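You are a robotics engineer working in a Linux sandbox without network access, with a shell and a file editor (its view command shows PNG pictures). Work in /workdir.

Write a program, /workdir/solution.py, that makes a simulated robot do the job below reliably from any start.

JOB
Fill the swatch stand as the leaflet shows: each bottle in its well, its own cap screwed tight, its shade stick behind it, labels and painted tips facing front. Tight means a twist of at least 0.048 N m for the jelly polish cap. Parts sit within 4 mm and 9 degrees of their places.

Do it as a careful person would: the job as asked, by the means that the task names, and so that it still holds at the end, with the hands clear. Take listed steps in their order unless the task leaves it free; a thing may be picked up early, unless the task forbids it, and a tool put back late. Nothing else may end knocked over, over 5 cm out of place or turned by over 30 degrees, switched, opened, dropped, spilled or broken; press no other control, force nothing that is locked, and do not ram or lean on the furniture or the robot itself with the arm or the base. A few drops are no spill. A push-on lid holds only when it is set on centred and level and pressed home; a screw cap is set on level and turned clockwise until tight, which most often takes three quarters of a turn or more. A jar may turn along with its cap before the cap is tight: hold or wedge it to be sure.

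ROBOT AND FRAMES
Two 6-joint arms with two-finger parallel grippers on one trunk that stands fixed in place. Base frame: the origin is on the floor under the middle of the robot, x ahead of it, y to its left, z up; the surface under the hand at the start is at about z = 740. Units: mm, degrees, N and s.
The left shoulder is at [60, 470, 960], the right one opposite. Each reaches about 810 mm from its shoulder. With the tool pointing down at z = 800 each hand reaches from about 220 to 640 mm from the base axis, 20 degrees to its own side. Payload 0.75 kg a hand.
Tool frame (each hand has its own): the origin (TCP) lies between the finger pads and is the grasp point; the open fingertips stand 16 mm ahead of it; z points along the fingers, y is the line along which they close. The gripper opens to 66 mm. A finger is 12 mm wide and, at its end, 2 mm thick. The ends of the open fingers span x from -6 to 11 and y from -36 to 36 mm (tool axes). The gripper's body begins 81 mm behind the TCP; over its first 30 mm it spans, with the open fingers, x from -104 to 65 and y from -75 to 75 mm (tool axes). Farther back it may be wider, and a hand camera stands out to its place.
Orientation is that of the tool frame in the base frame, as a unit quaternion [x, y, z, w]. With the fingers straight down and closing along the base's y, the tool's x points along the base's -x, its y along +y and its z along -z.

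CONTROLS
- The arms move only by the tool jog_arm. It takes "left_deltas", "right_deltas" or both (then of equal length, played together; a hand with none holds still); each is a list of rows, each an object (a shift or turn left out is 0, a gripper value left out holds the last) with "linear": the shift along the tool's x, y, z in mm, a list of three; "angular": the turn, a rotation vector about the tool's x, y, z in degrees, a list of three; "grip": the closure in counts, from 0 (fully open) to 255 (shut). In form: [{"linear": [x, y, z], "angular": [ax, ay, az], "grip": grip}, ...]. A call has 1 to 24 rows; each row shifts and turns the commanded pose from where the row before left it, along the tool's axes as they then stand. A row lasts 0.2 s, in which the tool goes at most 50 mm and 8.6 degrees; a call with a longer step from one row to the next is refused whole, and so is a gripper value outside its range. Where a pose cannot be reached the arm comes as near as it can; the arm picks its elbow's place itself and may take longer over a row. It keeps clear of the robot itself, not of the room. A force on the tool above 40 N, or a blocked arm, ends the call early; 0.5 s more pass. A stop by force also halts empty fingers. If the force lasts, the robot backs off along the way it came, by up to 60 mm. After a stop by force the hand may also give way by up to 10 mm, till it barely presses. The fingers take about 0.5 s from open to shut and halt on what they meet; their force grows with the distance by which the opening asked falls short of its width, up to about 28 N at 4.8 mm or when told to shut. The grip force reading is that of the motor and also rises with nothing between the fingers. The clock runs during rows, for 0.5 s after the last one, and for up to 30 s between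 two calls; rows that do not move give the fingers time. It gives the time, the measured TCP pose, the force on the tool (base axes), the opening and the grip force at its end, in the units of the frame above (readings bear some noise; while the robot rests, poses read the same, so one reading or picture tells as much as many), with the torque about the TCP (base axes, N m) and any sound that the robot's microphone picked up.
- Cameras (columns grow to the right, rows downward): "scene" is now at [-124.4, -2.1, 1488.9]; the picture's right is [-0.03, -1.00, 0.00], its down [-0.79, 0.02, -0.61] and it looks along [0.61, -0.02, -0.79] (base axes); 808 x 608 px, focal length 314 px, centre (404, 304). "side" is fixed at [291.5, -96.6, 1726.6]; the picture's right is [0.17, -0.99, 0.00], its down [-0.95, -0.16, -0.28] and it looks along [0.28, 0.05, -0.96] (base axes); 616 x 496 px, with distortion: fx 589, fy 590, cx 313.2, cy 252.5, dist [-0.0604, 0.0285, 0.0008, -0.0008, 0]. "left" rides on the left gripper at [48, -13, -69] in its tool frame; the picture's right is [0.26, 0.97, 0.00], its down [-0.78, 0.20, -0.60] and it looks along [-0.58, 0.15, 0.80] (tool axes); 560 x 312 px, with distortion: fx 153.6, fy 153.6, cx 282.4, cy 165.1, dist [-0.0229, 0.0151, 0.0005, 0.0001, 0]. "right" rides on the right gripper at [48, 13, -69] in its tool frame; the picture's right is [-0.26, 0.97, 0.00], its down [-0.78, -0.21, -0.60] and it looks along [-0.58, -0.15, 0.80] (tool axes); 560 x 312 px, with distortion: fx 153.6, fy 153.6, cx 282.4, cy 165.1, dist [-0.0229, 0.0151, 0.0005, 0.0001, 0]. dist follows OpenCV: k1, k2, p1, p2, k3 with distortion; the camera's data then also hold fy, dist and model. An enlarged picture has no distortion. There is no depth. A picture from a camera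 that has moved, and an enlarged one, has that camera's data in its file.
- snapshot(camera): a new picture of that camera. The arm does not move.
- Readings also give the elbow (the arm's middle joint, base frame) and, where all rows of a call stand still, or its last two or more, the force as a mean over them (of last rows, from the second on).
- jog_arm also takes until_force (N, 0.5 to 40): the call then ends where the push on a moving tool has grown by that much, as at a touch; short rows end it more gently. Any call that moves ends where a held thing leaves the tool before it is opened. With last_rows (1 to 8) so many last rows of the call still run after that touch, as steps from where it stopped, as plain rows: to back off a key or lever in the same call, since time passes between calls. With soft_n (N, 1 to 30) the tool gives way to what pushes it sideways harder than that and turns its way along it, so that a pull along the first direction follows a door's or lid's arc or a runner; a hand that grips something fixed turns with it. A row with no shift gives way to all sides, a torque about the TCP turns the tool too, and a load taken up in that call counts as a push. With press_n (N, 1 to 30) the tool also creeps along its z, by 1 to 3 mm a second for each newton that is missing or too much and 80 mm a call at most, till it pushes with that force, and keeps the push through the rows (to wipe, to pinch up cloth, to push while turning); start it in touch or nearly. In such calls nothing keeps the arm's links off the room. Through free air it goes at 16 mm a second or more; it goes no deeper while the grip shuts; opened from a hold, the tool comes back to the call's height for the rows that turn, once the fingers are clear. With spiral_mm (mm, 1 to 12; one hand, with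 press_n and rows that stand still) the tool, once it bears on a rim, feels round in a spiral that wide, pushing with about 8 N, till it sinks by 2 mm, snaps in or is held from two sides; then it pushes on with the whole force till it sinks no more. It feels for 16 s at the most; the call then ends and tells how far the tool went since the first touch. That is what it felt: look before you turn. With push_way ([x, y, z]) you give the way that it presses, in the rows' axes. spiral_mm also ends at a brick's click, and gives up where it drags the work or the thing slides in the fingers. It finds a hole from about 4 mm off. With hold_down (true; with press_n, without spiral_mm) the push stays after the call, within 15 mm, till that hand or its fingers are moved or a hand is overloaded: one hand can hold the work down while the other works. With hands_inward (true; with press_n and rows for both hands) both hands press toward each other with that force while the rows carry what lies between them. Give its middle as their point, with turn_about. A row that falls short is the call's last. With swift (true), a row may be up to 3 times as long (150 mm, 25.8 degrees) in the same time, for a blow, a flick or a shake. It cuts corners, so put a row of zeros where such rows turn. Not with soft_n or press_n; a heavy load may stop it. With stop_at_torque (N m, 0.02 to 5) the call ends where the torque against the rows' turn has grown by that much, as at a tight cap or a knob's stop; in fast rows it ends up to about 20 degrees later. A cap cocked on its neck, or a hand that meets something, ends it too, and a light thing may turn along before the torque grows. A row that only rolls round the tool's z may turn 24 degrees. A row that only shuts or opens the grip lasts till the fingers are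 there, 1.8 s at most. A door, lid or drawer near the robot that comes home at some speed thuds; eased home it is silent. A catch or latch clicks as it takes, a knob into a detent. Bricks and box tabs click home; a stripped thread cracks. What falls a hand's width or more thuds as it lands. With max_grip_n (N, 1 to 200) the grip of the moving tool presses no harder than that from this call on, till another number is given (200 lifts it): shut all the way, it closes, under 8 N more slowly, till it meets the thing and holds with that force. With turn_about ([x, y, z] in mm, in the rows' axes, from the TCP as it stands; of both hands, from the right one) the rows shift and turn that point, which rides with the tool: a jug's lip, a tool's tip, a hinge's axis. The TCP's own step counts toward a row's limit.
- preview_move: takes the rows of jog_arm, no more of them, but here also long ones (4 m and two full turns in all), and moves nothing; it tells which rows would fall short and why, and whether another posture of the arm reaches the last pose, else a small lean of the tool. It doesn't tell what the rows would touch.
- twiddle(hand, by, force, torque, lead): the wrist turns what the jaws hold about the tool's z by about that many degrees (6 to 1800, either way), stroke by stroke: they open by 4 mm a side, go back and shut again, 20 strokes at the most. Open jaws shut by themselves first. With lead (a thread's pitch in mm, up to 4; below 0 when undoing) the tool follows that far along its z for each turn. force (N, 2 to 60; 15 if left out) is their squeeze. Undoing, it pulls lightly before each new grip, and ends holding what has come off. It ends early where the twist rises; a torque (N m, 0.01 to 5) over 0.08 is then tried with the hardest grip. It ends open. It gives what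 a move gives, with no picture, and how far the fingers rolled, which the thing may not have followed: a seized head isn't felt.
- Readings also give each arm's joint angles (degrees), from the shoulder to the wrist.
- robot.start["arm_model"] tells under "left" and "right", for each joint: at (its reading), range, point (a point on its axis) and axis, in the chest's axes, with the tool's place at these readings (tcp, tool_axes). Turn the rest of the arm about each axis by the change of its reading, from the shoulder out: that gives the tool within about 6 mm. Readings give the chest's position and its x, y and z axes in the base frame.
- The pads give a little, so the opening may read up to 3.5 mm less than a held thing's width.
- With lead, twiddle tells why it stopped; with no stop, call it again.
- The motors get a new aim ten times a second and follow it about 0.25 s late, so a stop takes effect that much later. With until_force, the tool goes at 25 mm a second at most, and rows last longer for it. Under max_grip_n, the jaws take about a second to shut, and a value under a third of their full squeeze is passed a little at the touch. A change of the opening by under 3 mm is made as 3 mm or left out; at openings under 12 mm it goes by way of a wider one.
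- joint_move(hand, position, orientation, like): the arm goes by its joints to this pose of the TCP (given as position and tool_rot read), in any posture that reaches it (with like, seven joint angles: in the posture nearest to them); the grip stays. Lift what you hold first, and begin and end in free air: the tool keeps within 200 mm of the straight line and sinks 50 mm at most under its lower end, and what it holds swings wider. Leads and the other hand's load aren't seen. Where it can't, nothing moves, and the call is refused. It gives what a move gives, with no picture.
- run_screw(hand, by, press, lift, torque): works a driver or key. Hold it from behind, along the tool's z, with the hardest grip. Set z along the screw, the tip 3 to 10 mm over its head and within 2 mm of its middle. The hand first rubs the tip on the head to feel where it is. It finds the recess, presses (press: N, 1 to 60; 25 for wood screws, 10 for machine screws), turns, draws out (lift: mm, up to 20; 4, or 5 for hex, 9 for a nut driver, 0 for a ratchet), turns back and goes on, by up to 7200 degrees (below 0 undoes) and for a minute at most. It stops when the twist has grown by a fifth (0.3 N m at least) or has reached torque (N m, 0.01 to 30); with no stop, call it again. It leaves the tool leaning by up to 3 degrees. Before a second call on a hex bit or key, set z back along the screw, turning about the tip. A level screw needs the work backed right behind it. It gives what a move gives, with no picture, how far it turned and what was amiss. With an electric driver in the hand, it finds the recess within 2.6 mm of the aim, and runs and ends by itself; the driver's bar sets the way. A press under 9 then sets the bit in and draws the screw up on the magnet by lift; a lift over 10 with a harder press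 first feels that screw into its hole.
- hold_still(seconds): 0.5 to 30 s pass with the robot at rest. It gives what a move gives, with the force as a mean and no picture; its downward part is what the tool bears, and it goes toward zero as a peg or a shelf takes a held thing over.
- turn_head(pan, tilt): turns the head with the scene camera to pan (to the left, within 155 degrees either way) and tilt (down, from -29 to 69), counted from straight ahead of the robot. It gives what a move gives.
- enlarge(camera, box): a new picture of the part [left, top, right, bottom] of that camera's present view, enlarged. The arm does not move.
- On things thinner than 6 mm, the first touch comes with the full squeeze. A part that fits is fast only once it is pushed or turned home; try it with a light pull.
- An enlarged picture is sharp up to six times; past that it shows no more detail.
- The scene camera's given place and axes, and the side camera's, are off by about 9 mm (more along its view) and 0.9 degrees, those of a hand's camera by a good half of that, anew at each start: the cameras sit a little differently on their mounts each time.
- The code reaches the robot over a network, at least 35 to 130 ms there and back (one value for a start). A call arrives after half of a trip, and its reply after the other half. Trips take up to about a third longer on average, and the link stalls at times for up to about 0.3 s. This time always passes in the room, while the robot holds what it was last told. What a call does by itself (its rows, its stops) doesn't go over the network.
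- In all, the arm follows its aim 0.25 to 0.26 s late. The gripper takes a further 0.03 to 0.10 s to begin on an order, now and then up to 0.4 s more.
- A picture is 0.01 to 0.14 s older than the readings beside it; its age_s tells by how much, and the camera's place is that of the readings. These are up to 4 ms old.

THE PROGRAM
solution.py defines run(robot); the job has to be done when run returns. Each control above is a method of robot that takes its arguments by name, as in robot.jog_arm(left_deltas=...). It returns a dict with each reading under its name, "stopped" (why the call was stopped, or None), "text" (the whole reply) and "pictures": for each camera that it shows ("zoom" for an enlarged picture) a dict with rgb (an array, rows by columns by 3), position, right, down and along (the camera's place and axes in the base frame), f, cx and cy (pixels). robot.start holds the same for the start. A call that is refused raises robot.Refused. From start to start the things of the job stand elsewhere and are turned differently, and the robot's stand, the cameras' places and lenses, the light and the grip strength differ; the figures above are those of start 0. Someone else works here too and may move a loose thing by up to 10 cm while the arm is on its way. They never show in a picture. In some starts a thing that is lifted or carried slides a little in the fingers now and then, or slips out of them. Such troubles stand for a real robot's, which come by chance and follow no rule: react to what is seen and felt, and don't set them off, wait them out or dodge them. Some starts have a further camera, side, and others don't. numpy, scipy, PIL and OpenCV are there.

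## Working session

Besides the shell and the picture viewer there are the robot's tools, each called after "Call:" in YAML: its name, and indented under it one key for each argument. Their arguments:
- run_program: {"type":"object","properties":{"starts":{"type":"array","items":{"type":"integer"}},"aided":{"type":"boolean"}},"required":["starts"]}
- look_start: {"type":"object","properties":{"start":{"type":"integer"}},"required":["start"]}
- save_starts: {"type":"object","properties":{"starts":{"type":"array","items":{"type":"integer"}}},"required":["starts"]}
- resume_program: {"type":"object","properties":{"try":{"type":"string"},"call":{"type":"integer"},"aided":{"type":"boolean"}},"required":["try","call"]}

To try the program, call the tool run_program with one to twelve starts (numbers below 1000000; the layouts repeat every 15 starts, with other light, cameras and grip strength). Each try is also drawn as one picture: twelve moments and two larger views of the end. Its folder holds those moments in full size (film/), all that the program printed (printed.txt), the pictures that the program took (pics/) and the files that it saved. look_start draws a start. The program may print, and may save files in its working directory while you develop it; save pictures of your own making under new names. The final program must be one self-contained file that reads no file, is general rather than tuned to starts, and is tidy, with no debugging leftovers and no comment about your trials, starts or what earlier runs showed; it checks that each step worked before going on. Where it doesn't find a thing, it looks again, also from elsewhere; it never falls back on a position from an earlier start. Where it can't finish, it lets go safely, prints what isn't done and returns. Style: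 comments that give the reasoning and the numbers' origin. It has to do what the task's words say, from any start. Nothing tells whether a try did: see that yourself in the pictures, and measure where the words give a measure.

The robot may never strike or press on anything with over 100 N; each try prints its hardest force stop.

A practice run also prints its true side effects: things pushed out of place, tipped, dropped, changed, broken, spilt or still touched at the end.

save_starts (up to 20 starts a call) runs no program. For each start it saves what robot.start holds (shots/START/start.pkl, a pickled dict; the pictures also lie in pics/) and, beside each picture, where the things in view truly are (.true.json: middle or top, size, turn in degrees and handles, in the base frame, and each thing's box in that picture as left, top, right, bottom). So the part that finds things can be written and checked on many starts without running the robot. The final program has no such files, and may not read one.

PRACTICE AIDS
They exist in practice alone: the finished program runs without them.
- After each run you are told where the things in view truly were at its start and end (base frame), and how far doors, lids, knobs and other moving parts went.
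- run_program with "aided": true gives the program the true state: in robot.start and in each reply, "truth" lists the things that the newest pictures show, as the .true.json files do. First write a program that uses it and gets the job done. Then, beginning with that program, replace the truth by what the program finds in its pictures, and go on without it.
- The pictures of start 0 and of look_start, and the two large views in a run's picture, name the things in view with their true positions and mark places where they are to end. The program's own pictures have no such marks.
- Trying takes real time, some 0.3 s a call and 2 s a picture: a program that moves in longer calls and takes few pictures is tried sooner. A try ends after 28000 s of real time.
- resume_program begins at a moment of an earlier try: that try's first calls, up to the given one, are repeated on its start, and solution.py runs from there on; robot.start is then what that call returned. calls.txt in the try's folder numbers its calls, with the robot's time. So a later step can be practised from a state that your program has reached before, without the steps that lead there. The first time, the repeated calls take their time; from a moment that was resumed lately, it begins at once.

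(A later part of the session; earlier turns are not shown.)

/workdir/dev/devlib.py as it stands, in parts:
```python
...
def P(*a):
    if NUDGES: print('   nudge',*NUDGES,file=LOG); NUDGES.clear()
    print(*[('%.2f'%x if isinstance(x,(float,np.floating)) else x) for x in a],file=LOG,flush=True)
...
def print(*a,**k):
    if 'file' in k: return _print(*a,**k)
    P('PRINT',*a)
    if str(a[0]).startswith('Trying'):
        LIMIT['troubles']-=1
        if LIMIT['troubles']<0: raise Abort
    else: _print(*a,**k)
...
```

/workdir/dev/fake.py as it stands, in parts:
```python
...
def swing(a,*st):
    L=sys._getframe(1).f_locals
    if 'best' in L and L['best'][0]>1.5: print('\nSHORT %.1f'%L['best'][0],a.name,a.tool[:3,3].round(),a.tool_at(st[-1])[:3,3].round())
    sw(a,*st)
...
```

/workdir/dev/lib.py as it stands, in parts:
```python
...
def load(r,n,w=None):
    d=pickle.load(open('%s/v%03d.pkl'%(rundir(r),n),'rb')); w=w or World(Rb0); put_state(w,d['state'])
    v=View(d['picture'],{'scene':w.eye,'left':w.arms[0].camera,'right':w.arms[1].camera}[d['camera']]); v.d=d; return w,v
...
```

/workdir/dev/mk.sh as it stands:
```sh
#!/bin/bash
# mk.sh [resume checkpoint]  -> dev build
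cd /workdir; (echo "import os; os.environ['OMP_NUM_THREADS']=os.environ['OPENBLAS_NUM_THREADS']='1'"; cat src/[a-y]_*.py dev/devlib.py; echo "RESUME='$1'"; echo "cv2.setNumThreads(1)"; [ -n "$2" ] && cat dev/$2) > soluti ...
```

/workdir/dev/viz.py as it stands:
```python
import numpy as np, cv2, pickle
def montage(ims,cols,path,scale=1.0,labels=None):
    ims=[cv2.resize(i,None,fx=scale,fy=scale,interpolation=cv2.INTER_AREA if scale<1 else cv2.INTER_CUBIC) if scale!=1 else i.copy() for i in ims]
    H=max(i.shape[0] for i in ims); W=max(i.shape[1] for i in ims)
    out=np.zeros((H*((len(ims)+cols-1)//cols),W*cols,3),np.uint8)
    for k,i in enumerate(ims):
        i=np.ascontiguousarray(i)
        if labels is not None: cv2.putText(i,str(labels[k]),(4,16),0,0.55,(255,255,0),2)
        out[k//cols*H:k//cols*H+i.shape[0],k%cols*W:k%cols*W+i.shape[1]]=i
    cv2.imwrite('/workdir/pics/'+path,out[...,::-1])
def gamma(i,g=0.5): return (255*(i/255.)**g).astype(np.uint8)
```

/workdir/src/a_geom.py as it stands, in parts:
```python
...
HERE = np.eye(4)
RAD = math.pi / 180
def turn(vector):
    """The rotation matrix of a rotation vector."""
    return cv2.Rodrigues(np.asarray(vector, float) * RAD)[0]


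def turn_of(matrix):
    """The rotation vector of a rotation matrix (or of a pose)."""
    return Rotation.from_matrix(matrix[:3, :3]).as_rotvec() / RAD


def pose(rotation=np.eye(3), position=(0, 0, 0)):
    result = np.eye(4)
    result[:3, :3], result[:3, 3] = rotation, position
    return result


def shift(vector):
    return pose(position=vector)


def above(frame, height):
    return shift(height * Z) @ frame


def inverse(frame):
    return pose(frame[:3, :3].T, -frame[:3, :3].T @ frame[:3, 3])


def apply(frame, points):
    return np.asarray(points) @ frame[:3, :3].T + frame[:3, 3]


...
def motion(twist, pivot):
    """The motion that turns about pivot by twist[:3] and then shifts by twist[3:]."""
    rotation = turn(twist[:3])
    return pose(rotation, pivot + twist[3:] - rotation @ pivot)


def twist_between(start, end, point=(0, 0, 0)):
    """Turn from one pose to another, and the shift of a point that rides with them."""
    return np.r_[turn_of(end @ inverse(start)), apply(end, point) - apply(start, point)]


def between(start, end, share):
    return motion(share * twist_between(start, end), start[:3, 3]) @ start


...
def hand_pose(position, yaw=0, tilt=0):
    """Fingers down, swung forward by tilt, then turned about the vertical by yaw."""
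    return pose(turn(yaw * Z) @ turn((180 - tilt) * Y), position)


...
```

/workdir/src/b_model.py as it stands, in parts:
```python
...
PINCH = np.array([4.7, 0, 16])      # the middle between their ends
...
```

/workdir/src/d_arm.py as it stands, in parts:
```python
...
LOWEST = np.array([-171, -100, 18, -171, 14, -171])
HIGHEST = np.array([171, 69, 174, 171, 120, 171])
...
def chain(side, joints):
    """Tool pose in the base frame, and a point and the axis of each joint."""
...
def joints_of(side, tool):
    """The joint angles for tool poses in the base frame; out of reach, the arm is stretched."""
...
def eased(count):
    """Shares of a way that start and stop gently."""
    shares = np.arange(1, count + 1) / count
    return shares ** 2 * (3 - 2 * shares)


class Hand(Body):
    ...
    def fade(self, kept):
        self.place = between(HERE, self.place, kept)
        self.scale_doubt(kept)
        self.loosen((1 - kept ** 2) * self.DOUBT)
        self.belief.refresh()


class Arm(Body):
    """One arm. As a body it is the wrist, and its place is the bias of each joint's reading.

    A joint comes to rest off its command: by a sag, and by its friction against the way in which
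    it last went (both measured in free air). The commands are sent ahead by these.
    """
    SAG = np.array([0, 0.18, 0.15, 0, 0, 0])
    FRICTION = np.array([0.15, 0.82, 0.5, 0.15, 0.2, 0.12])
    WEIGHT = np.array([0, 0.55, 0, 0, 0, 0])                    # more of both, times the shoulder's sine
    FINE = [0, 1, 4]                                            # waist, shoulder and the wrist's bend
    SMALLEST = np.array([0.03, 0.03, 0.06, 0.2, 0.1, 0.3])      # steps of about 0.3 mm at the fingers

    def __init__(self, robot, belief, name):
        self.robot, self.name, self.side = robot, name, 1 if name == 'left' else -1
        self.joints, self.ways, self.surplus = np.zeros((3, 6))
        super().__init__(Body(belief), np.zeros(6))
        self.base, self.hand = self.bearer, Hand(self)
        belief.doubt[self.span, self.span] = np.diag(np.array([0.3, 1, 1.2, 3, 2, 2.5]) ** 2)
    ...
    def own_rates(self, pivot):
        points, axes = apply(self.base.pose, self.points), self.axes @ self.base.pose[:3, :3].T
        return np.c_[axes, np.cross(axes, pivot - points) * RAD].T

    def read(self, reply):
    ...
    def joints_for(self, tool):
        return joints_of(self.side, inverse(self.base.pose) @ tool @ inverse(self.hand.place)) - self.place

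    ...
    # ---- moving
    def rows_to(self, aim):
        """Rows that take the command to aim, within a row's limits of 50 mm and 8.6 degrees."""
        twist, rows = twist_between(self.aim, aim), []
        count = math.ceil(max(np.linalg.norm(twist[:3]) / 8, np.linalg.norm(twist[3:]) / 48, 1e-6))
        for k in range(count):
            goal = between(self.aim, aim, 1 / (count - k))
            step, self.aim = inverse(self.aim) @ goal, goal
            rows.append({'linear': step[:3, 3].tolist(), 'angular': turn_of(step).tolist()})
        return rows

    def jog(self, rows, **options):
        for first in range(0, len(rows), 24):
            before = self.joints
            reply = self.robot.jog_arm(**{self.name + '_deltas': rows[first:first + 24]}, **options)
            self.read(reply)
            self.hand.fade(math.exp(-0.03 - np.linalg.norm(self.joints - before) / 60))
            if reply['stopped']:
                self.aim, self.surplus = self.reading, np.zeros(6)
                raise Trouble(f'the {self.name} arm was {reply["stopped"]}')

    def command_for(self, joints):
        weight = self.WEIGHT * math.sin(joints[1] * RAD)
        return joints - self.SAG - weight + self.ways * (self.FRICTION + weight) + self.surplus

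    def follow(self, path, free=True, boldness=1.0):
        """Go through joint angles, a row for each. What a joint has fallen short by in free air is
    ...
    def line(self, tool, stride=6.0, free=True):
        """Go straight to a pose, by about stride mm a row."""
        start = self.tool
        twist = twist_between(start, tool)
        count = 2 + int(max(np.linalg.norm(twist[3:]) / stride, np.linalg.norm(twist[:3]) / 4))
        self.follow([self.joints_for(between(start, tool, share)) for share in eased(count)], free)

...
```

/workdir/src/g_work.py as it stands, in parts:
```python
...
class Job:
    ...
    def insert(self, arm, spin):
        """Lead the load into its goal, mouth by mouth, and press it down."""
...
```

Call:
run_program:
  starts: [145]
  aided: true

```text
start 145: the program ran to its end; ended at 90 s after 28 calls; force stops 0; side effects: none; picture: runs/026_start145/film.png
truly, at the start (base frame, mm): jelly polish bottle middle [523.0, 187.0, 768.0], turned -90.0 degrees; shade stick middle [616.0, -243.0, 800.0], turned -90.0 degrees; jelly polish bottle middle [486.0, 139.0, 768.0], turned -152.0 degrees; shade stick middle [616.0, 190.0, 800.0], turned -90.0 degrees; jelly polish bottle middle [523.0, 232.0, 768.0], turned -90.0 degrees; shade stick middle [616.0, -329.0, 800.0], turned -90.0 degrees; jelly polish bottle middle [473.0, 232.0, 768.0], turned -90.0 degrees; shade stick middle [616.0, 233.0, 800.0], turned -90.0 degrees; jelly polish bottle middle [528.0, 132.0, 768.0], turned 104.0 degrees; shade stick middle [616.0, 147.0, 800.0], turned -90.0 degrees; jelly polish bottle middle [473.0, 187.0, 768.0], turned -90.0 degrees; shade stick middle [616.0, -286.0, 800.0], turned -90.0 degrees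; jelly polish cap middle [473.0, -328.0, 782.0], turned -90.0 degrees; jelly polish cap middle [523.0, -283.0, 782.0], turned -90.0 degrees; jelly polish cap middle [473.0, -238.0, 782.0], turned -90.0 degrees; jelly polish cap middle [523.0, -328.0, 782.0], turned -90.0 degrees
truly, at the end (base frame, mm): jelly polish bottle middle [523.0, 187.0, 768.0], turned -90.0 degrees; shade stick middle [616.0, -243.0, 800.0], turned -90.0 degrees; jelly polish bottle middle [486.0, 139.0, 768.0], turned -152.0 degrees; shade stick middle [616.0, 190.0, 800.0], turned -90.0 degrees; jelly polish bottle middle [523.0, 232.0, 768.0], turned -90.0 degrees; shade stick middle [616.0, -329.0, 800.0], turned -90.0 degrees; jelly polish bottle middle [473.0, 232.0, 768.0], turned -90.0 degrees; shade stick middle [616.0, 233.0, 800.0], turned -90.0 degrees; jelly polish bottle middle [528.0, 132.0, 768.0], turned 104.0 degrees; shade stick middle [616.0, 147.0, 800.0], turned -90.0 degrees; jelly polish bottle middle [473.0, 187.0, 768.0], turned -90.0 degrees; shade stick middle [616.0, -286.0, 800.0], turned -90.0 degrees; jelly polish cap middle [473.0, -328.0, 782.0], turned -90.0 degrees; jelly polish cap middle [523.0, -283.0, 782.0], turned -90.0 degrees; jelly polish cap middle [473.0, -238.0, 782.0], turned -90.0 degrees; jelly polish cap middle [523.0, -328.0, 782.0], turned -90.0 degrees
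Not done: bottle 01 Snow, bottle 02 Coral, bottle 03 Ice, bottle 04 Blush, bottle 05 Dusk, bottle 06 Reef, cap 01 Snow, cap 02 Coral, cap 03 Ice, cap 04 Blush, cap 05 Dusk, cap 06 Reef, stick 01 Snow, stick 02 Coral, stick 03 Ice, stick 04 Blush, stick 05 Dusk, stick 06 Reef
```

```bash
cd /workdir/runs; cat 026_start14*/out.txt | grep -v PRINT | cut -c1-260 | head -50
```

```text
0 [ 0.16 -0.02 -1.17  0.9   0.79 -0.29] [ 0.84  0.23 -0.08 -1.5   2.8   5.9 ] 0.00
1 [ 0.16 -0.45 -0.47  0.7   0.61  0.01] [ 0.73  0.12 -0.38 -2.    1.7   6.7 ] 0.00
2 [ 0.07 -0.47 -0.5   1.    0.49 -0.49] [ 0.68  0.32 -0.02 -1.7   1.8   6.7 ] 0.00
3 [-0.01 -0.41 -0.6   1.01  0.35 -0.39] [ 0.95  0.24 -0.04 -0.8   1.8   6.9 ] 0.00
4 [ 0.09 -0.09 -0.5   0.61  0.15 -0.09] [ 0.69  0.22 -0.02 -1.1   2.3   3.3 ] 0.00
5 [ 0.28 -0.64 -0.27  0.51  0.6   0.21] [ 0.95 -0.01 -0.29 -3.    2.2   7.9 ] 0.00
6 [-0.02 -0.77 -0.04  0.71  0.35  0.11] [ 0.94  0.13 -0.3  -0.9   0.2   7.8 ] 0.00
7 [-0.01 -0.28 -0.59  0.8   0.4  -0.39] [ 0.74  0.22 -0.13 -0.5   1.3   5.6 ] 0.00
8 [ 0.06 -0.65  0.7   0.4  -0.02  0.51] [ 0.6   0.36 -0.43 -2.2  -0.3   2.1 ] 0.00
9 [ 0.01 -0.56 -0.58  0.91  0.5  -0.39] [ 0.89  0.13 -0.19 -0.8   1.4   8.5 ] 0.00
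10 [ 0.05 -0.32 -0.5   0.6   0.47 -0.39] [ 0.45  0.05  0.   -0.8   1.1   5.6 ] 0.00
11 [ 0.07 -1.03  0.82  0.4  -0.21  0.61] [ 0.94  0.13 -0.3  -2.2   0.4   6.  ] 0.00
12 [-0.09 -0.53 -0.24  0.78  0.53 -0.49] [ 0.41  0.3  -0.25 -0.4  -0.5   5.9 ] 0.00
13 [ 0.11 -0.94  0.31  0.51  0.37  0.21] [ 0.83  0.12 -0.34 -2.2   0.2   7.6 ] 0.00
14 [ 0.04 -1.05  1.21  0.2  -0.21  0.51] [ 0.52  0.2  -0.21 -2.2  -1.1   3.9 ] 0.00
15 [-0.07 -0.8   0.62  0.49  0.12  0.11] [ 0.52  0.31 -0.21 -1.1  -1.4   4.2 ] 0.00
16 [ 0.   -0.99  0.89  0.3  -0.12  0.31] [ 0.64  0.11 -0.17 -1.6  -0.8   5.1 ] 0.00
17 [ 0.07 -1.39  1.52  0.31 -0.54  0.81] [ 1.04  0.14 -0.25 -2.9  -0.2   6.  ] 0.00
18 [-0.01 -1.51  1.94  0.11 -0.7   0.91] [ 0.89  0.13 -0.19 -2.4  -1.6   5.  ] 0.00
19 [-0.04 -1.63  1.83  0.4  -0.41  0.61] [ 0.92  0.35 -0.29 -2.6  -2.1   6.4 ] 0.00
20 [-0.1  -1.14  1.25  0.41 -0.39  0.51] [ 0.78  0.23 -0.23 -1.3  -1.5   4.6 ] 0.00
21 [ 0.01 -1.47  1.88  0.2  -0.43  0.71] [ 0.66  0.32 -0.27 -2.8  -2.1   4.5 ] 0.00
22 [-0.   -1.33  1.13  0.51 -0.11  0.61] [ 0.97  0.24 -0.4  -2.2  -1.    7.1 ] 0.00
23 [ 0.03 -1.05  1.    0.29 -0.02  0.51] [ 0.57  0.21 -0.32 -2.1  -1.1   5.  ] 0.00
clock: 90.2
left_position: [297.6, 401.5, 1000.6]
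left_tool_rot: [-0.002, 1.0, -0.006, 0.005]
left_force: [0.0, 0.0, 0.0]
left_mean force: [0.28, -0.04, -0.11]
left_wrist_torque: [-0.02, 0.0, 0.01]
left_gripper_width: 65.9
left_grip_force: 0.1
left_joint angles: [15.7, -20.4, 0.0, 122.3, 0.5, 77.4, 15.8]
left_elbow: [12.9, 482.9, 1261.9]
right_position: [530.9, 23.9, 905.0]
right_tool_rot: [-0.076, 0.921, 0.037, 0.38]
right_force: [-3.1, -3.7, 0.0]
right_mean force: [-3.01, -4.15, 0.13]
right_wrist_torque: [0.04, -0.03, 0.04]
right_gripper_width: 65.9
right_grip_force: 0.1
right_joint angles: [54.7, 53.9, 0.0, 44.2, -38.0, 53.2, 60.7]
right_elbow: [220.0, -244.0, 1088.8]
right joints allow a turn about the tool's z of: [110.0, -230.0]
chest position: [-0.1, -0.0, 959.9]
chest axes: [[1.0, 0.0, 0.0], [0.0, 1.0, 0.0], [0.0, 0.0, 1.0]]
head pan, tilt: [-11.5, 48.9]
END #28 clock 90 real 49 cpu 1 pics 0
```

```bash
cd /workdir; cat > dev/x7.py <<'E'
def work(j):
    rng=np.random.default_rng(1); out=[]
    for arm in j.arms: arm.swing(arm.parked)
    arm=j.arms[1]; np.set_printoptions(precision=1)
    def send(path,hold=1):
        rows=[]
        for q in path: rows+=arm.rows_to(chain(arm.side,q)[0])
        arm.jog(rows+[{}]*hold)
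    q=joints_of(arm.side,hand_pose((500,-100,930),10,40)); arm.swing(q)
    D=np.array((.8,-3,-1,1.5,1.5,1)); n=6
    def probe(tag):
        E=[]
        for k in range(5):
            g=q; c0=joints_of(arm.side,arm.aim)
            send([c0+s*(g+D-c0) for s in eased(3)]+[g+D]+[g+D*(1-s) for s in eased(n)])
            E.append(twist_between(arm.aim,arm.reading))
        P(tag,np.mean(E,0),np.std(E,0))
    probe('start')
    for rep in range(3):
        for k in range(12): arm.jog([{}]*24)
        probe('zero rows')
        for k in range(12): arm.jog([{'linear':[0,s*.26,0]} for s in [1]*6+[-1]*12+[1]*6])
        probe('tiny rows')
        for k in range(12): arm.jog([{'linear':[0,s*30,0]} for s in [1]*4+[-1]*8+[1]*8+[-1]*4])
        probe('big rows')
        for k in range(12): arm.jog([{'angular':[0,s*4,0]} for s in [1]*3+[-1]*6+[1]*6+[-1]*6+[1]*3])
        probe('turn rows')
Job.work=work
E
dev/mk.sh "" x7.py
```

```text
(no output)
```

Call:
run_program:
  starts: [145]
  aided: true

```text
start 145: the program ran to its end; ended at 964 s after 212 calls; force stops 0; side effects: none; picture: runs/027_start145/film.png
truly, at the start (base frame, mm): jelly polish bottle middle [523.0, 187.0, 768.0], turned -90.0 degrees; shade stick middle [616.0, -243.0, 800.0], turned -90.0 degrees; jelly polish bottle middle [486.0, 139.0, 768.0], turned -152.0 degrees; shade stick middle [616.0, 190.0, 800.0], turned -90.0 degrees; jelly polish bottle middle [523.0, 232.0, 768.0], turned -90.0 degrees; shade stick middle [616.0, -329.0, 800.0], turned -90.0 degrees; jelly polish bottle middle [473.0, 232.0, 768.0], turned -90.0 degrees; shade stick middle [616.0, 233.0, 800.0], turned -90.0 degrees; jelly polish bottle middle [528.0, 132.0, 768.0], turned 104.0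 degrees; shade stick middle [616.0, 147.0, 800.0], turned -90.0 degrees; jelly polish bottle middle [473.0, 187.0, 768.0], turned -90.0 degrees; shade stick middle [616.0, -286.0, 800.0], turned -90.0 degrees; jelly polish cap middle [473.0, -328.0, 782.0], turned -90.0 degrees; jelly polish cap middle [523.0, -283.0, 782.0], turned -90.0 degrees; jelly polish cap middle [473.0, -238.0, 782.0], turned -90.0 degrees; jelly polish cap middle [523.0, -328.0, 782.0], turned -90.0 degrees
truly, at the end (base frame, mm): jelly polish bottle middle [523.0, 187.0, 768.0], turned -90.0 degrees; shade stick middle [616.0, -243.0, 800.0], turned -90.0 degrees; jelly polish bottle middle [486.0, 139.0, 768.0], turned -152.0 degrees; shade stick middle [616.0, 190.0, 800.0], turned -90.0 degrees; jelly polish bottle middle [523.0, 232.0, 768.0], turned -90.0 degrees; shade stick middle [616.0, -329.0, 800.0], turned -90.0 degrees; jelly polish bottle middle [473.0, 232.0, 768.0], turned -90.0 degrees; shade stick middle [616.0, 233.0, 800.0], turned -90.0 degrees; jelly polish bottle middle [528.0, 132.0, 768.0], turned 104.0 degrees; shade stick middle [616.0, 147.0, 800.0], turned -90.0 degrees; jelly polish bottle middle [473.0, 187.0, 768.0], turned -90.0 degrees; shade stick middle [616.0, -286.0, 800.0], turned -90.0 degrees; jelly polish cap middle [473.0, -328.0, 782.0], turned -90.0 degrees; jelly polish cap middle [523.0, -283.0, 782.0], turned -90.0 degrees; jelly polish cap middle [473.0, -238.0, 782.0], turned -90.0 degrees; jelly polish cap middle [523.0, -328.0, 782.0], turned -90.0 degrees
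Not done: bottle 01 Snow, bottle 02 Coral, bottle 03 Ice, bottle 04 Blush, bottle 05 Dusk, bottle 06 Reef, cap 01 Snow, cap 02 Coral, cap 03 Ice, cap 04 Blush, cap 05 Dusk, cap 06 Reef, stick 01 Snow, stick 02 Coral, stick 03 Ice, stick 04 Blush, stick 05 Dusk, stick 06 Reef
```

```bash
cd /workdir/runs; cat 027_start14*/out.txt | grep -v PRINT | cut -c1-200 | head -50
```

```text
start [ 0.9 -0.  -0.3 -0.4  2.3  6.7] [0.1 0.1 0.1 0.7 0.3 0.9]
zero rows [ 0.8 -0.2 -0.2  0.4  1.9  7.2] [0.2 0.  0.1 0.7 0.3 0.5]
tiny rows [ 0.7 -0.2 -0.2  1.2  2.1  7.4] [0.1 0.1 0.1 0.4 0.7 0.9]
big rows [ 0.9 -0.1 -0.1  1.8  2.   6.9] [0.1 0.1 0.1 0.1 0.5 0.7]
turn rows [ 0.7 -0.1 -0.2  2.2  2.6  7. ] [0.  0.1 0.1 0.4 0.4 0.5]
zero rows [ 0.8 -0.2  0.   3.2  2.8  6.9] [0.  0.1 0.1 0.6 0.3 0.4]
tiny rows [ 0.6 -0.   0.   3.5  2.5  5.8] [0.1 0.1 0.1 0.4 0.3 0.8]
big rows [ 0.5 -0.1  0.   3.4  2.3  6.2] [0.1 0.  0.2 0.6 0.7 0.9]
turn rows [ 0.6 -0.1  0.1  4.8  2.8  6.1] [0.2 0.1 0.1 0.9 0.4 1.2]
zero rows [ 0.6 -0.1  0.2  5.4  3.3  6.2] [0.1 0.1 0.1 0.5 0.4 1.4]
tiny rows [ 0.4 -0.1  0.1  5.8  2.9  5.5] [0.2 0.1 0.1 0.6 0.6 0.5]
big rows [ 0.5 -0.1  0.2  6.7  2.8  6.7] [0.1 0.1 0.2 0.1 0.2 0.5]
turn rows [ 0.6 -0.2  0.2  7.4  2.9  6. ] [0.  0.1 0.1 0.4 0.3 0.8]
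END #212 clock 964 real 591 cpu 2 pics 0
```

```bash
cd /workdir; cat > dev/x7.py <<'E'
def work(j):
    rb=j.robot; np.set_printoptions(precision=2)
    for arm in j.arms: arm.swing(arm.parked)
    arm=j.arms[1]
    q=joints_of(arm.side,hand_pose((450,-150,960),10,30)); arm.swing(q)
    L=lambda *v:{'linear':list(v)}; A=lambda *v:{'angular':list(v)}
    def probe(tag):
        E=[]
        for k in range(3):
            arm.jog([L(0,4,-10)]*3+[{}]+[L(0,-2,5)]*6+[{}])
            E.append(twist_between(HERE,inverse(arm.aim)@arm.reading))
        P(tag,np.mean(E,0),np.std(E,0))
    probe('start'); probe('again')
    for rep in range(2):
        for k in range(2): arm.jog([{'linear':[0,40,0],'angular':[8,0,0]},A(-8,0,0),L(0,-40,0),{}]*3)
        probe('6 mixed loops')
        for k in range(10): arm.jog([L(.04,0,0)]*23+[L(-.92,0,0)])
        probe('10 x 23 x .04 mm')
        for k in range(10): arm.jog([L(1.04,0,0)]*23+[L(-23.92,0,0)])
        probe('10 x 23 x 1.04 mm')
        for k in range(10): arm.jog([A(0,0,.004)]*23+[A(0,0,-.092)])
        probe('10 x 23 x .004 deg')
        for k in range(4): arm.jog([A(0,0,.04)]*23+[A(0,0,-.92)])
        probe('4 x 23 x .04 deg')
        for k in range(2): arm.jog([{'angular':[5,5,0]},{'angular':[-2.5,-2.5,0]},{'angular':[-2.5,-2.5,0]}]*8)
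        probe('16 skew turns')
    T=arm.aim
    for k in range(3):
        r=rb.joint_move(hand='right',position=T[:3,3].tolist(),orientation=Rotation.from_matrix(T[:3,:3]).as_quat().tolist(),like=np.insert(arm.joints,2,0).tolist()); arm.read(r)
        P(r['text'][:300].replace('\n',' | '),r['clock']); probe('joint_move')
Job.work=work
E
dev/mk.sh "" x7.py
```

```text
(no output)
```

Call:
run_program:
  starts: [145]
  aided: true

```text
start 145: the program ran to its end; ended at 553 s after 133 calls; force stops 0; side effects: none; picture: runs/028_start145/film.png
truly, at the start (base frame, mm): jelly polish bottle middle [523.0, 187.0, 768.0], turned -90.0 degrees; shade stick middle [616.0, -243.0, 800.0], turned -90.0 degrees; jelly polish bottle middle [486.0, 139.0, 768.0], turned -152.0 degrees; shade stick middle [616.0, 190.0, 800.0], turned -90.0 degrees; jelly polish bottle middle [523.0, 232.0, 768.0], turned -90.0 degrees; shade stick middle [616.0, -329.0, 800.0], turned -90.0 degrees; jelly polish bottle middle [473.0, 232.0, 768.0], turned -90.0 degrees; shade stick middle [616.0, 233.0, 800.0], turned -90.0 degrees; jelly polish bottle middle [528.0, 132.0, 768.0], turned 104.0 degrees; shade stick middle [616.0, 147.0, 800.0], turned -90.0 degrees; jelly polish bottle middle [473.0, 187.0, 768.0], turned -90.0 degrees; shade stick middle [616.0, -286.0, 800.0], turned -90.0 degrees; jelly polish cap middle [473.0, -328.0, 782.0], turned -90.0 degrees; jelly polish cap middle [523.0, -283.0, 782.0], turned -90.0 degrees; jelly polish cap middle [473.0, -238.0, 782.0], turned -90.0 degrees; jelly polish cap middle [523.0, -328.0, 782.0], turned -90.0 degrees
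truly, at the end (base frame, mm): jelly polish bottle middle [523.0, 187.0, 768.0], turned -90.0 degrees; shade stick middle [616.0, -243.0, 800.0], turned -90.0 degrees; jelly polish bottle middle [486.0, 139.0, 768.0], turned -152.0 degrees; shade stick middle [616.0, 190.0, 800.0], turned -90.0 degrees; jelly polish bottle middle [523.0, 232.0, 768.0], turned -90.0 degrees; shade stick middle [616.0, -329.0, 800.0], turned -90.0 degrees; jelly polish bottle middle [473.0, 232.0, 768.0], turned -90.0 degrees; shade stick middle [616.0, 233.0, 800.0], turned -90.0 degrees; jelly polish bottle middle [528.0, 132.0, 768.0], turned 104.0 degrees; shade stick middle [616.0, 147.0, 800.0], turned -90.0 degrees; jelly polish bottle middle [473.0, 187.0, 768.0], turned -90.0 degrees; shade stick middle [616.0, -286.0, 800.0], turned -90.0 degrees; jelly polish cap middle [473.0, -328.0, 782.0], turned -90.0 degrees; jelly polish cap middle [523.0, -283.0, 782.0], turned -90.0 degrees; jelly polish cap middle [473.0, -238.0, 782.0], turned -90.0 degrees; jelly polish cap middle [523.0, -328.0, 782.0], turned -90.0 degrees
Not done: bottle 01 Snow, bottle 02 Coral, bottle 03 Ice, bottle 04 Blush, bottle 05 Dusk, bottle 06 Reef, cap 01 Snow, cap 02 Coral, cap 03 Ice, cap 04 Blush, cap 05 Dusk, cap 06 Reef, stick 01 Snow, stick 02 Coral, stick 03 Ice, stick 04 Blush, stick 05 Dusk, stick 06 Reef
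```

```bash
cd /workdir/runs; cat 028_start14*/out.txt | grep -v PRINT | cut -c1-200 | head -50
```

```text
start [-0.49 -0.26  0.74 -2.71  2.3  -6.1 ] [0.05 0.06 0.06 0.25 0.04 0.43]
again [-0.55 -0.31  0.8  -3.04  2.   -6.3 ] [0.   0.   0.   0.23 0.42 0.23]
6 mixed loops [-0.65 -0.2   0.59 -3.64  1.94 -5.94] [0.05 0.09 0.01 0.52 0.13 0.79]
10 x 23 x .04 mm [ -0.62  -0.27   0.54 -12.44   1.62  -6.56] [0.08 0.05 0.07 0.76 0.28 0.59]
10 x 23 x 1.04 mm [ -0.56  -0.26   0.48 -21.52   1.89  -6.62] [0.04 0.06 0.07 1.14 0.89 1.11]
10 x 23 x .004 deg [ -0.49  -0.12  -0.25 -20.76   1.79  -5.02] [0.08 0.12 0.06 1.3  0.41 0.66]
4 x 23 x .04 deg [ -0.49  -0.18  -0.28 -20.08   1.58  -6.08] [0.09 0.05 0.02 0.11 0.48 0.43]
16 skew turns [ -0.67  -0.25  -0.36 -20.97   1.91  -5.94] [0.05 0.07 0.01 0.44 0.4  0.57]
6 mixed loops [ -0.5   -0.27  -0.2  -21.76   1.48  -6.72] [0.05 0.01 0.06 0.27 0.75 0.14]
10 x 23 x .04 mm [ -0.51  -0.32  -0.25 -30.77   2.07  -6.82] [0.04 0.06 0.07 0.41 0.35 0.54]
10 x 23 x 1.04 mm [ -0.56  -0.19  -0.39 -38.85   2.19  -5.92] [0.05 0.07 0.01 0.29 0.41 0.14]
10 x 23 x .004 deg [ -0.5   -0.33  -1.24 -39.28   1.73  -5.67] [0.   0.06 0.01 0.6  0.23 0.73]
4 x 23 x .04 deg [ -0.7   -0.39  -1.27 -39.05   1.83  -6.65] [0.07 0.02 0.04 0.47 0.25 1.07]
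16 skew turns [ -0.36  -0.15  -1.39 -38.65   1.27  -6.23] [0.05 0.06 0.01 0.54 0.46 0.29]
clock: 526.5 | left_position: [297.4, 401.7, 1001.3] | left_tool_rot: [-0.001, 1.0, -0.006, 0.006] | left_force: [0.1, 0.5, 0.2] | left_wrist_torque: [-0.03, 0.0, 0.01] | left_gripper_width: 65.9 | le
joint_move [0.03 0.35 0.06 2.69 0.64 0.69] [0.   0.   0.   0.7  0.24 0.18]
clock: 535.7 | left_position: [297.4, 401.7, 1001.3] | left_tool_rot: [-0.001, 1.0, -0.006, 0.006] | left_force: [0.3, -0.4, 0.1] | left_wrist_torque: [-0.02, -0.02, 0.0] | left_gripper_width: 65.9 | 
joint_move [0.07 0.36 0.05 2.66 0.43 0.36] [0.07 0.   0.08 1.24 0.65 0.7 ]
clock: 544.7 | left_position: [297.4, 401.7, 1001.3] | left_tool_rot: [-0.001, 1.0, -0.006, 0.006] | left_force: [-0.5, 0.1, 0.3] | left_wrist_torque: [-0.03, -0.03, 0.01] | left_gripper_width: 65.9 |
joint_move [0.1  0.41 0.05 2.15 0.62 1.44] [0.1  0.08 0.02 0.47 0.28 0.78]
END #133 clock 553 real 415 cpu 2 pics 0
```

```bash
cd /workdir; python - <<'E'
p='src/d_arm.py'; s=open(p).read()
a=s.index('    def rows_to(self, aim):'); b=s.index('    def jog(self')
s=s[:a]+'''    def wake(self):
        """Go to the parked pose by joint_move, since only then the commanded pose is known."""
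        self.aim = hand_pose((300, self.side * 400, 1000))
        self.read(self.robot.joint_move(hand=self.name, position=self.aim[:3, 3].tolist(), orientation=[0, 1, 0, 0],
                                        like=np.insert(self.parked, 2, 0).tolist()))
        self.hand.fade(0)

    def rows_to(self, aim):
        """Rows that take the command to aim, within a row's limits of 50 mm and 8.6 degrees. They
        are rounded as the robot rounds them, or the command would drift off unnoticed."""
        twist, rows = twist_between(self.aim, aim), []
        count = math.ceil(max(np.linalg.norm(twist[:3]) / 8, np.linalg.norm(twist[3:]) / 48, 1e-6))
        for k in range(count):
            step = inverse(self.aim) @ between(self.aim, aim, 1 / (count - k))
            linear, angular = step[:3, 3].round(1), turn_of(step).round(2)
            self.aim = self.aim @ pose(turn(angular), linear)
            rows.append({'linear': linear.tolist(), 'angular': angular.tolist()})
        return rows

'''+s[b:]
open(p,'w').write(s)
p='src/g_work.py'; s=open(p).read()
s=s.replace("            arm.swing(arm.parked)\n","            arm.wake()\n")
open(p,'w').write(s)
E
cat > dev/x7.py <<'E'
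def work(j):
    rng=np.random.default_rng(K); out=[]
    for arm in j.arms: arm.wake(); P(twist_between(arm.aim,arm.reading),R[0].clock)
    for arm in j.arms:
        def send(q,n):
            c0=joints_of(arm.side,arm.aim); rows=[]
            for s in eased(n): rows+=arm.rows_to(chain(arm.side,c0+s*(q-c0))[0])
            a=arm.joints; arm.jog(rows+[{}]); out.append((arm.side,c0,joints_of(arm.side,arm.aim),a,arm.joints,n))
        for k in range(12):
            while True:
                q=joints_of(arm.side,hand_pose((rng.uniform(400,620),arm.side*rng.uniform(0,330),rng.uniform(960,1000)),arm.side*rng.uniform(-60,20),rng.uniform(15,65)))
                if q[2]>35 and (q>LOWEST+8).all() and (q<HIGHEST-8).all(): break
            send(q,20)
            for i in range(7):
                send(q+rng.choice([-1,1],6)*rng.uniform(.4,1,6)*(1.2,2,2,3,3,3),5)
        arm.wake()
    pickle.dump(out,open('lags.pkl','wb'))
Job.work=work
E
dev/mk.sh "" x7.py
```

```text
(no output)
```

Call:
run_program:
  starts: [145,146,147]
  aided: true

```text
start 145: the program ran to its end; ended at 418 s after 196 calls; force stops 0; side effects: none; picture: runs/029_start145/film.png
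truly, at the start (base frame, mm): jelly polish bottle middle [523.0, 187.0, 768.0], turned -90.0 degrees; shade stick middle [616.0, -243.0, 800.0], turned -90.0 degrees; jelly polish bottle middle [486.0, 139.0, 768.0], turned -152.0 degrees; shade stick middle [616.0, 190.0, 800.0], turned -90.0 degrees; jelly polish bottle middle [523.0, 232.0, 768.0], turned -90.0 degrees; shade stick middle [616.0, -329.0, 800.0], turned -90.0 degrees; jelly polish bottle middle [473.0, 232.0, 768.0], turned -90.0 degrees; shade stick middle [616.0, 233.0, 800.0], turned -90.0 degrees; jelly polish bottle middle [528.0, 132.0, 768.0], turned 104.0 degrees; shade stick middle [616.0, 147.0, 800.0], turned -90.0 degrees; jelly polish bottle middle [473.0, 187.0, 768.0], turned -90.0 degrees; shade stick middle [616.0, -286.0, 800.0], turned -90.0 degrees; jelly polish cap middle [473.0, -328.0, 782.0], turned -90.0 degrees; jelly polish cap middle [523.0, -283.0, 782.0], turned -90.0 degrees; jelly polish cap middle [473.0, -238.0, 782.0], turned -90.0 degrees; jelly polish cap middle [523.0, -328.0, 782.0], turned -90.0 degrees
truly, at the end (base frame, mm): jelly polish bottle middle [523.0, 187.0, 768.0], turned -90.0 degrees; shade stick middle [616.0, -243.0, 800.0], turned -90.0 degrees; jelly polish bottle middle [486.0, 139.0, 768.0], turned -152.0 degrees; shade stick middle [616.0, 190.0, 800.0], turned -90.0 degrees; jelly polish bottle middle [523.0, 232.0, 768.0], turned -90.0 degrees; shade stick middle [616.0, -329.0, 800.0], turned -90.0 degrees; jelly polish bottle middle [473.0, 232.0, 768.0], turned -90.0 degrees; shade stick middle [616.0, 233.0, 800.0], turned -90.0 degrees; jelly polish bottle middle [528.0, 132.0, 768.0], turned 104.0 degrees; shade stick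 middle [616.0, 147.0, 800.0], turned -90.0 degrees; jelly polish bottle middle [473.0, 187.0, 768.0], turned -90.0 degrees; shade stick middle [616.0, -286.0, 800.0], turned -90.0 degrees; jelly polish cap middle [473.0, -328.0, 782.0], turned -90.0 degrees; jelly polish cap middle [523.0, -283.0, 782.0], turned -90.0 degrees; jelly polish cap middle [473.0, -238.0, 782.0], turned -90.0 degrees; jelly polish cap middle [523.0, -328.0, 782.0], turned -90.0 degrees
Not done: bottle 01 Snow, bottle 02 Coral, bottle 03 Ice, bottle 04 Blush, bottle 05 Dusk, bottle 06 Reef, cap 01 Snow, cap 02 Coral, cap 03 Ice, cap 04 Blush, cap 05 Dusk, cap 06 Reef, stick 01 Snow, stick 02 Coral, stick 03 Ice, stick 04 Blush, stick 05 Dusk, stick 06 Reef

start 146: the program ran to its end; ended at 426 s after 196 calls; force stops 0; side effects: none; picture: runs/029_start146/film.png
truly, at the start (base frame, mm): jelly polish bottle middle [523.0, 137.0, 768.0], turned -90.0 degrees; shade stick middle [616.0, -293.0, 800.0], turned -90.0 degrees; jelly polish bottle middle [473.0, 92.0, 768.0], turned -90.0 degrees; shade stick middle [616.0, 140.0, 800.0], turned -90.0 degrees; jelly polish bottle middle [541.0, 198.0, 768.0], turned 12.0 degrees; shade stick middle [616.0, -379.0, 800.0], turned -90.0 degrees; jelly polish bottle middle [473.0, 182.0, 768.0], turned -90.0 degrees; shade stick middle [616.0, 183.0, 800.0], turned -90.0 degrees; jelly polish bottle middle [523.0, 92.0, 768.0], turned -90.0 degrees; shade stick middle [616.0, 97.0, 800.0], turned -90.0 degrees; jelly polish bottle middle [473.0, 137.0, 768.0], turned -90.0 degrees; shade stick middle [616.0, -336.0, 800.0], turned -90.0 degrees; jelly polish cap middle [473.0, -378.0, 782.0], turned -90.0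 degrees; jelly polish cap middle [523.0, -333.0, 782.0], turned -90.0 degrees; jelly polish cap middle [473.0, -288.0, 782.0], turned -90.0 degrees; jelly polish cap middle [523.0, -378.0, 782.0], turned -90.0 degrees
truly, at the end (base frame, mm): jelly polish bottle middle [523.0, 137.0, 768.0], turned -90.0 degrees; shade stick middle [616.0, -293.0, 800.0], turned -90.0 degrees; jelly polish bottle middle [473.0, 92.0, 768.0], turned -90.0 degrees; shade stick middle [616.0, 140.0, 800.0], turned -90.0 degrees; jelly polish bottle middle [541.0, 198.0, 768.0], turned 12.0 degrees; shade stick middle [616.0, -379.0, 800.0], turned -90.0 degrees; jelly polish bottle middle [473.0, 182.0, 768.0], turned -90.0 degrees; shade stick middle [616.0, 183.0, 800.0], turned -90.0 degrees; jelly polish bottle middle [523.0, 92.0, 768.0], turned -90.0 degrees; shade stick middle [616.0, 97.0, 800.0], turned -90.0 degrees; jelly polish bottle middle [473.0, 137.0, 768.0], turned -90.0 degrees; shade stick middle [616.0, -336.0, 800.0], turned -90.0 degrees; jelly polish cap middle [473.0, -378.0, 782.0], turned -90.0 degrees; jelly polish cap middle [523.0, -333.0, 782.0], turned -90.0 degrees; jelly polish cap middle [473.0, -288.0, 782.0], turned -90.0 degrees; jelly polish cap middle [523.0, -378.0, 782.0], turned -90.0 degrees
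Not done: bottle 01 Snow, bottle 02 Coral, bottle 03 Ice, bottle 04 Blush, bottle 05 Dusk, bottle 06 Reef, cap 01 Snow, cap 02 Coral, cap 03 Ice, cap 04 Blush, cap 05 Dusk, cap 06 Reef, stick 01 Snow, stick 02 Coral, stick 03 Ice, stick 04 Blush, stick 05 Dusk, stick 06 Reef

start 147: the program ran to its end; ended at 421 s after 196 calls; force stops 0; side effects: none; picture: runs/029_start147/film.png
truly, at the start (base frame, mm): jelly polish bottle middle [573.0, 187.0, 768.0], turned -90.0 degrees; shade stick middle [666.0, -243.0, 800.0], turned -90.0 degrees; jelly polish bottle middle [528.0, 124.0, 768.0], turned -127.0 degrees; shade stick middle [666.0, 190.0, 800.0], turned -90.0 degrees; jelly polish bottle middle [573.0, 232.0, 768.0], turned -90.0 degrees; shade stick middle [666.0, -329.0, 800.0], turned -90.0 degrees; jelly polish bottle middle [523.0, 232.0, 768.0], turned -90.0 degrees; shade stick middle [666.0, 233.0, 800.0], turned -90.0 degrees; jelly polish bottle middle [578.0, 130.0, 768.0], turned -5.0 degrees; shade stick middle [666.0, 147.0, 800.0], turned -90.0 degrees; jelly polish bottle middle [523.0, 187.0, 768.0], turned -90.0 degrees; shade stick middle [666.0, -286.0, 800.0], turned -90.0 degrees; jelly polish cap middle [523.0, -328.0, 782.0], turned -90.0 degrees; jelly polish cap middle [573.0, -283.0, 782.0], turned -90.0 degrees; jelly polish cap middle [523.0, -238.0, 782.0], turned -90.0 degrees; jelly polish cap middle [573.0, -328.0, 782.0], turned -90.0 degrees
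truly, at the end (base frame, mm): jelly polish bottle middle [573.0, 187.0, 768.0], turned -90.0 degrees; shade stick middle [666.0, -243.0, 800.0], turned -90.0 degrees; jelly polish bottle middle [528.0, 124.0, 768.0], turned -127.0 degrees; shade stick middle [666.0, 190.0, 800.0], turned -90.0 degrees; jelly polish bottle middle [573.0, 232.0, 768.0], turned -90.0 degrees; shade stick middle [666.0, -329.0, 800.0], turned -90.0 degrees; jelly polish bottle middle [523.0, 232.0, 768.0], turned -90.0 degrees; shade stick middle [666.0, 233.0, 800.0], turned -90.0 degrees; jelly polish bottle middle [578.0, 130.0, 768.0], turned -5.0 degrees; shade stick middle [666.0, 147.0, 800.0], turned -90.0 degrees; jelly polish bottle middle [523.0, 187.0, 768.0], turned -90.0 degrees; shade stick middle [666.0, -286.0, 800.0], turned -90.0 degrees; jelly polish cap middle [523.0, -328.0, 782.0], turned -90.0 degrees; jelly polish cap middle [573.0, -283.0, 782.0], turned -90.0 degrees; jelly polish cap middle [523.0, -238.0, 782.0], turned -90.0 degrees; jelly polish cap middle [573.0, -328.0, 782.0], turned -90.0 degrees
Not done: bottle 01 Snow, bottle 02 Coral, bottle 03 Ice, bottle 04 Blush, bottle 05 Dusk, bottle 06 Reef, cap 01 Snow, cap 02 Coral, cap 03 Ice, cap 04 Blush, cap 05 Dusk, cap 06 Reef, stick 01 Snow, stick 02 Coral, stick 03 Ice, stick 04 Blush, stick 05 Dusk, stick 06 Reef
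```

```bash
cd /workdir/dev; cat ../runs/029*/out.txt | grep -v PRINT | cut -c1-200; cat > lag.py <<'E'
from lib import *
for f in sorted(glob.glob('../runs/029*/lags.pkl')):
    D=pickle.load(open(f,'rb'))
    for side in (1,-1):
        d=[x for x in D if x[0]==side]; c0,c,a,b=[np.array([x[i] for x in d]) for i in (1,2,3,4)]
        e=b-c; w=np.sign(b-a); row=[]
        for k in range(6):
            m=abs(b-a)[:,k]>(.5,1,1,1.5,1.5,1.5)[k]
            A=np.c_[np.ones(len(e)),-w[:,k]]
            if k==1: s=np.sin(c[:,1]*RAD); A=np.c_[A,s-.6,-w[:,k]*(s-.6)]
            if k==2: s=np.sin((c[:,1]+c[:,2])*RAD); A=np.c_[A,s-.9]
            x=np.linalg.lstsq(A[m],e[m,k],rcond=None)[0]; row.append('%s±%.2f'%(x,(e[m,k]-A[m]@x).std()))
        print(f[8:20],side,*row)
E
python lag.py
```

```text
[ 0.3  1.1  0.   1.5 -1.6 -4.9] 1.90
[-0.5  1.7 -0.   0.6  0.9 -5. ] 3.60
END #196 clock 418 real 334 cpu 3 pics 0
[ 0.5  1.6  0.   0.8 -1.7 -5.4] 2.10
[-0.3  1.3 -0.1  0.5  2.2 -4.9] 3.70
END #196 clock 426 real 327 cpu 3 pics 0
[ 0.5  1.6 -0.1  1.2  1.2 -5.5] 2.20
[-0.3  1.1 -0.  -0.1  1.2 -5.2] 4.00
END #196 clock 421 real 341 cpu 3 pics 0
029_start145 1 [0.02 0.13]±0.09 [1.68 1.18 1.03 0.49]±0.12 [0.22 0.26 0.85]±0.19 [-0.07  0.17]±0.31 [0.14 0.21]±0.20 [0.01 0.14]±0.28
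029_start145 -1 [0.   0.14]±0.10 [1.71 1.26 1.16 0.46]±0.11 [ 0.26  0.4  -0.49]±0.26 [0.14 0.15]±0.39 [0.16 0.34]±0.28 [-0.06  0.18]±0.35
029_start146 1 [-0.01  0.14]±0.07 [1.69 1.3  1.   0.45]±0.09 [0.23 0.32 0.61]±0.18 [0.07 0.18]±0.30 [0.23 0.28]±0.18 [-0.11  0.23]±0.24
029_start146 -1 [-0.    0.16]±0.07 [1.64 1.23 1.07 0.62]±0.15 [ 0.29  0.44 -0.19]±0.21 [0.01 0.17]±0.38 [0.15 0.24]±0.21 [-0.04  0.16]±0.35
029_start147 1 [-0.01  0.14]±0.11 [1.65 1.26 0.92 0.44]±0.12 [0.28 0.37 0.89]±0.21 [0.01 0.16]±0.41 [0.16 0.21]±0.19 [0.01 0.24]±0.41
029_start147 -1 [0.02 0.11]±0.09 [1.64 1.13 1.08 0.49]±0.17 [0.3  0.26 0.02]±0.25 [0.03 0.17]±0.28 [0.19 0.31]±0.24 [-0.01  0.17]±0.25
```

```bash
cd /workdir/dev; cat > lag.py <<'E'
from lib import *
from scipy.optimize import least_squares
for f in sorted(glob.glob('../runs/029*/lags.pkl')):
    D=pickle.load(open(f,'rb'))
    for side in (1,-1):
        d=[x for x in D if x[0]==side]; c0,c,a,b=[np.array([x[i] for x in d]) for i in (1,2,3,4)]
        T=np.array([chain(side,q)[0] for q in c]); piv=np.array([300,side*400,1000.])
        def res(g,show=False):
            c=joints_of(side,motion(g,piv)@T)
            e=b-c; w=np.sign(b-a); row=[]; R=[]
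            for k in range(6):
                m=abs(b-a)[:,k]>(.5,1,1,1.5,1.5,1.5)[k]
                A=np.c_[np.ones(len(e)),-w[:,k]]
                if k==1: s=np.sin(c[:,1]*RAD); A=np.c_[A,s-.6,-w[:,k]*(s-.6)]
                if k==2: s=np.sin((c[:,1]+c[:,2])*RAD); A=np.c_[A,s-.9]
                x=np.linalg.lstsq(A[m],e[m,k],rcond=None)[0]; row.append('%s±%.2f'%(x,(e[m,k]-A[m]@x).std())); R+=list((e[m,k]-A[m]@x)*(2,2,1,1,1,1)[k])
            if show: print(f[8:20],side,'G',g.round(1),'\n   ',*row)
            return np.array(R)
        res(least_squares(res,np.zeros(6),x_scale=(1,1,1,5,5,5)).x,True)
E
python lag.py
```

```text
029_start145 1 G [ 0.1  0.2 -0.1 -1.  -1.  -0. ] 
    [-0.2   0.12]±0.09 [1.56 1.16 0.88 0.45]±0.12 [0.14 0.25 1.77]±0.19 [-0.05  0.15]±0.22 [0.06 0.22]±0.20 [-0.1   0.13]±0.27
029_start145 -1 G [-0.   0.2  0.2 -0.5  0.9  0.9] 
    [-0.19  0.14]±0.10 [1.66 1.27 0.97 0.53]±0.11 [0.36 0.41 0.03]±0.26 [-0.04  0.14]±0.25 [-0.03  0.34]±0.27 [0.06 0.18]±0.31
029_start146 1 G [ 0.2  0.3  0.1  0.   0.5 -1.4] 
    [0.08 0.14]±0.07 [1.4  1.29 1.05 0.43]±0.09 [ 0.18  0.32 -0.12]±0.18 [0.03 0.15]±0.24 [0.26 0.28]±0.19 [-0.07  0.21]±0.24
029_start146 -1 G [-0.1  0.3  1.2 -1.   4.9 -0.7] 
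    [-1.1   0.15]±0.08 [1.33 1.23 1.02 0.62]±0.15 [0.4  0.44 0.14]±0.22 [-0.1   0.15]±0.30 [0.08 0.26]±0.20 [0.08 0.13]±0.34
029_start147 1 G [ 0.2  0.1 -1.4 -1.2 -5.5  0.1] 
    [-1.35  0.13]±0.11 [1.45 1.29 0.89 0.5 ]±0.12 [0.43 0.38 1.14]±0.21 [0.21 0.12]±0.32 [0.04 0.22]±0.19 [-0.05  0.16]±0.33
029_start147 -1 G [ 0.1 -0.  -1.3  1.4 -5.   1. ] 
    [1.29 0.11]±0.09 [1.65 1.12 0.89 0.49]±0.16 [0.39 0.26 1.69]±0.25 [-0.01  0.16]±0.25 [0.02 0.31]±0.23 [-0.04  0.17]±0.26
```

```bash
cd /workdir; python - <<'E'
p='src/d_arm.py'; s=open(p).read()
s=s.replace('''    SAG = np.array([0, 0.18, 0.15, 0, 0, 0])
    FRICTION = np.array([0.15, 0.82, 0.5, 0.15, 0.2, 0.12])
    WEIGHT = np.array([0, 0.55, 0, 0, 0, 0])                    # more of both, times the shoulder's sine
''','''    SAG = np.array([0, 1.03, 0.26, 0, 0.16, 0])
    FRICTION = np.array([0.14, 0.93, 0.34, 0.16, 0.26, 0.18])
    WEIGHT = np.array([0, 0.52, 0, 0, 0, 0])                    # more of both, times the shoulder's sine
''')
s=s.replace("return joints - self.SAG - weight + self.ways","return joints - self.SAG - 2 * weight + self.ways")
open(p,'w').write(s)
E
cat > dev/x7.py <<'E'
def work(j):
    rng=np.random.default_rng(K); out=[]
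    RATES=np.array([.01,0,.04,.005,.015,0])
    for arm in j.arms: arm.wake()
    arm=j.arms[1]
    for tool in (hand_pose((533,25,900),10,45),hand_pose((578,-160,900),0,36),hand_pose((625,-25,920),0,55)):
        arm.swing(arm.joints_for(above(tool,30)))
        for trial in range(6):
            T=shift(rng.uniform(-3,3,3))@tool; local=apply(inverse(T),apply(T,PINCH)-45*Z); target=apply(T,local)-7*Z
            def state():
                p=apply(arm.tool,local); J=arm.own_rates(p)[3:]; arc=J[:,1]/J[2,1]; off=p-target
                return (off-arc*off[2])[:2],off[2],(J-np.outer(arc,J[2]))[:2],J
            arm.line(above(T,30)); arm.line(T,4); log=[]; t0=R[0].clock
            for k in range(12):
                miss,h,A,J=state(); log.append('(%.1f %.1f %.0f)'%(*miss,h))
                if np.linalg.norm(miss)<.3: break
                s=np.linalg.pinv(A*RATES)@-miss; t=np.clip(abs(s).max(),1,5); s/=max(abs(s).max(),t)
                arm.ways=s; arm.surplus=np.zeros(6); a=arm.joints; c=R[0].clock
                arm.jog(arm.rows_to(chain(arm.side,arm.command_for(arm.joints))[0])+[{}]*int((t-.8)/.2))
                out.append((s,a,arm.joints,R[0].clock-c))
            t1=R[0].clock; q=arm.joints.copy(); q0=q.copy(); q[1]+=(-4-h)/J[2,1]; arm.ways=np.zeros(6)
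            arm.follow([q0+s*(q-q0) for s in eased(4)],False); miss,h,A,J=state()
            P(*log,'t %.0f'%(t1-t0),'down (%.1f %.1f %.1f)'%(*miss,h))
    pickle.dump(out,open('lags.pkl','wb'))
Job.work=work
E
dev/mk.sh "" x7.py
```

```text
(no output)
```

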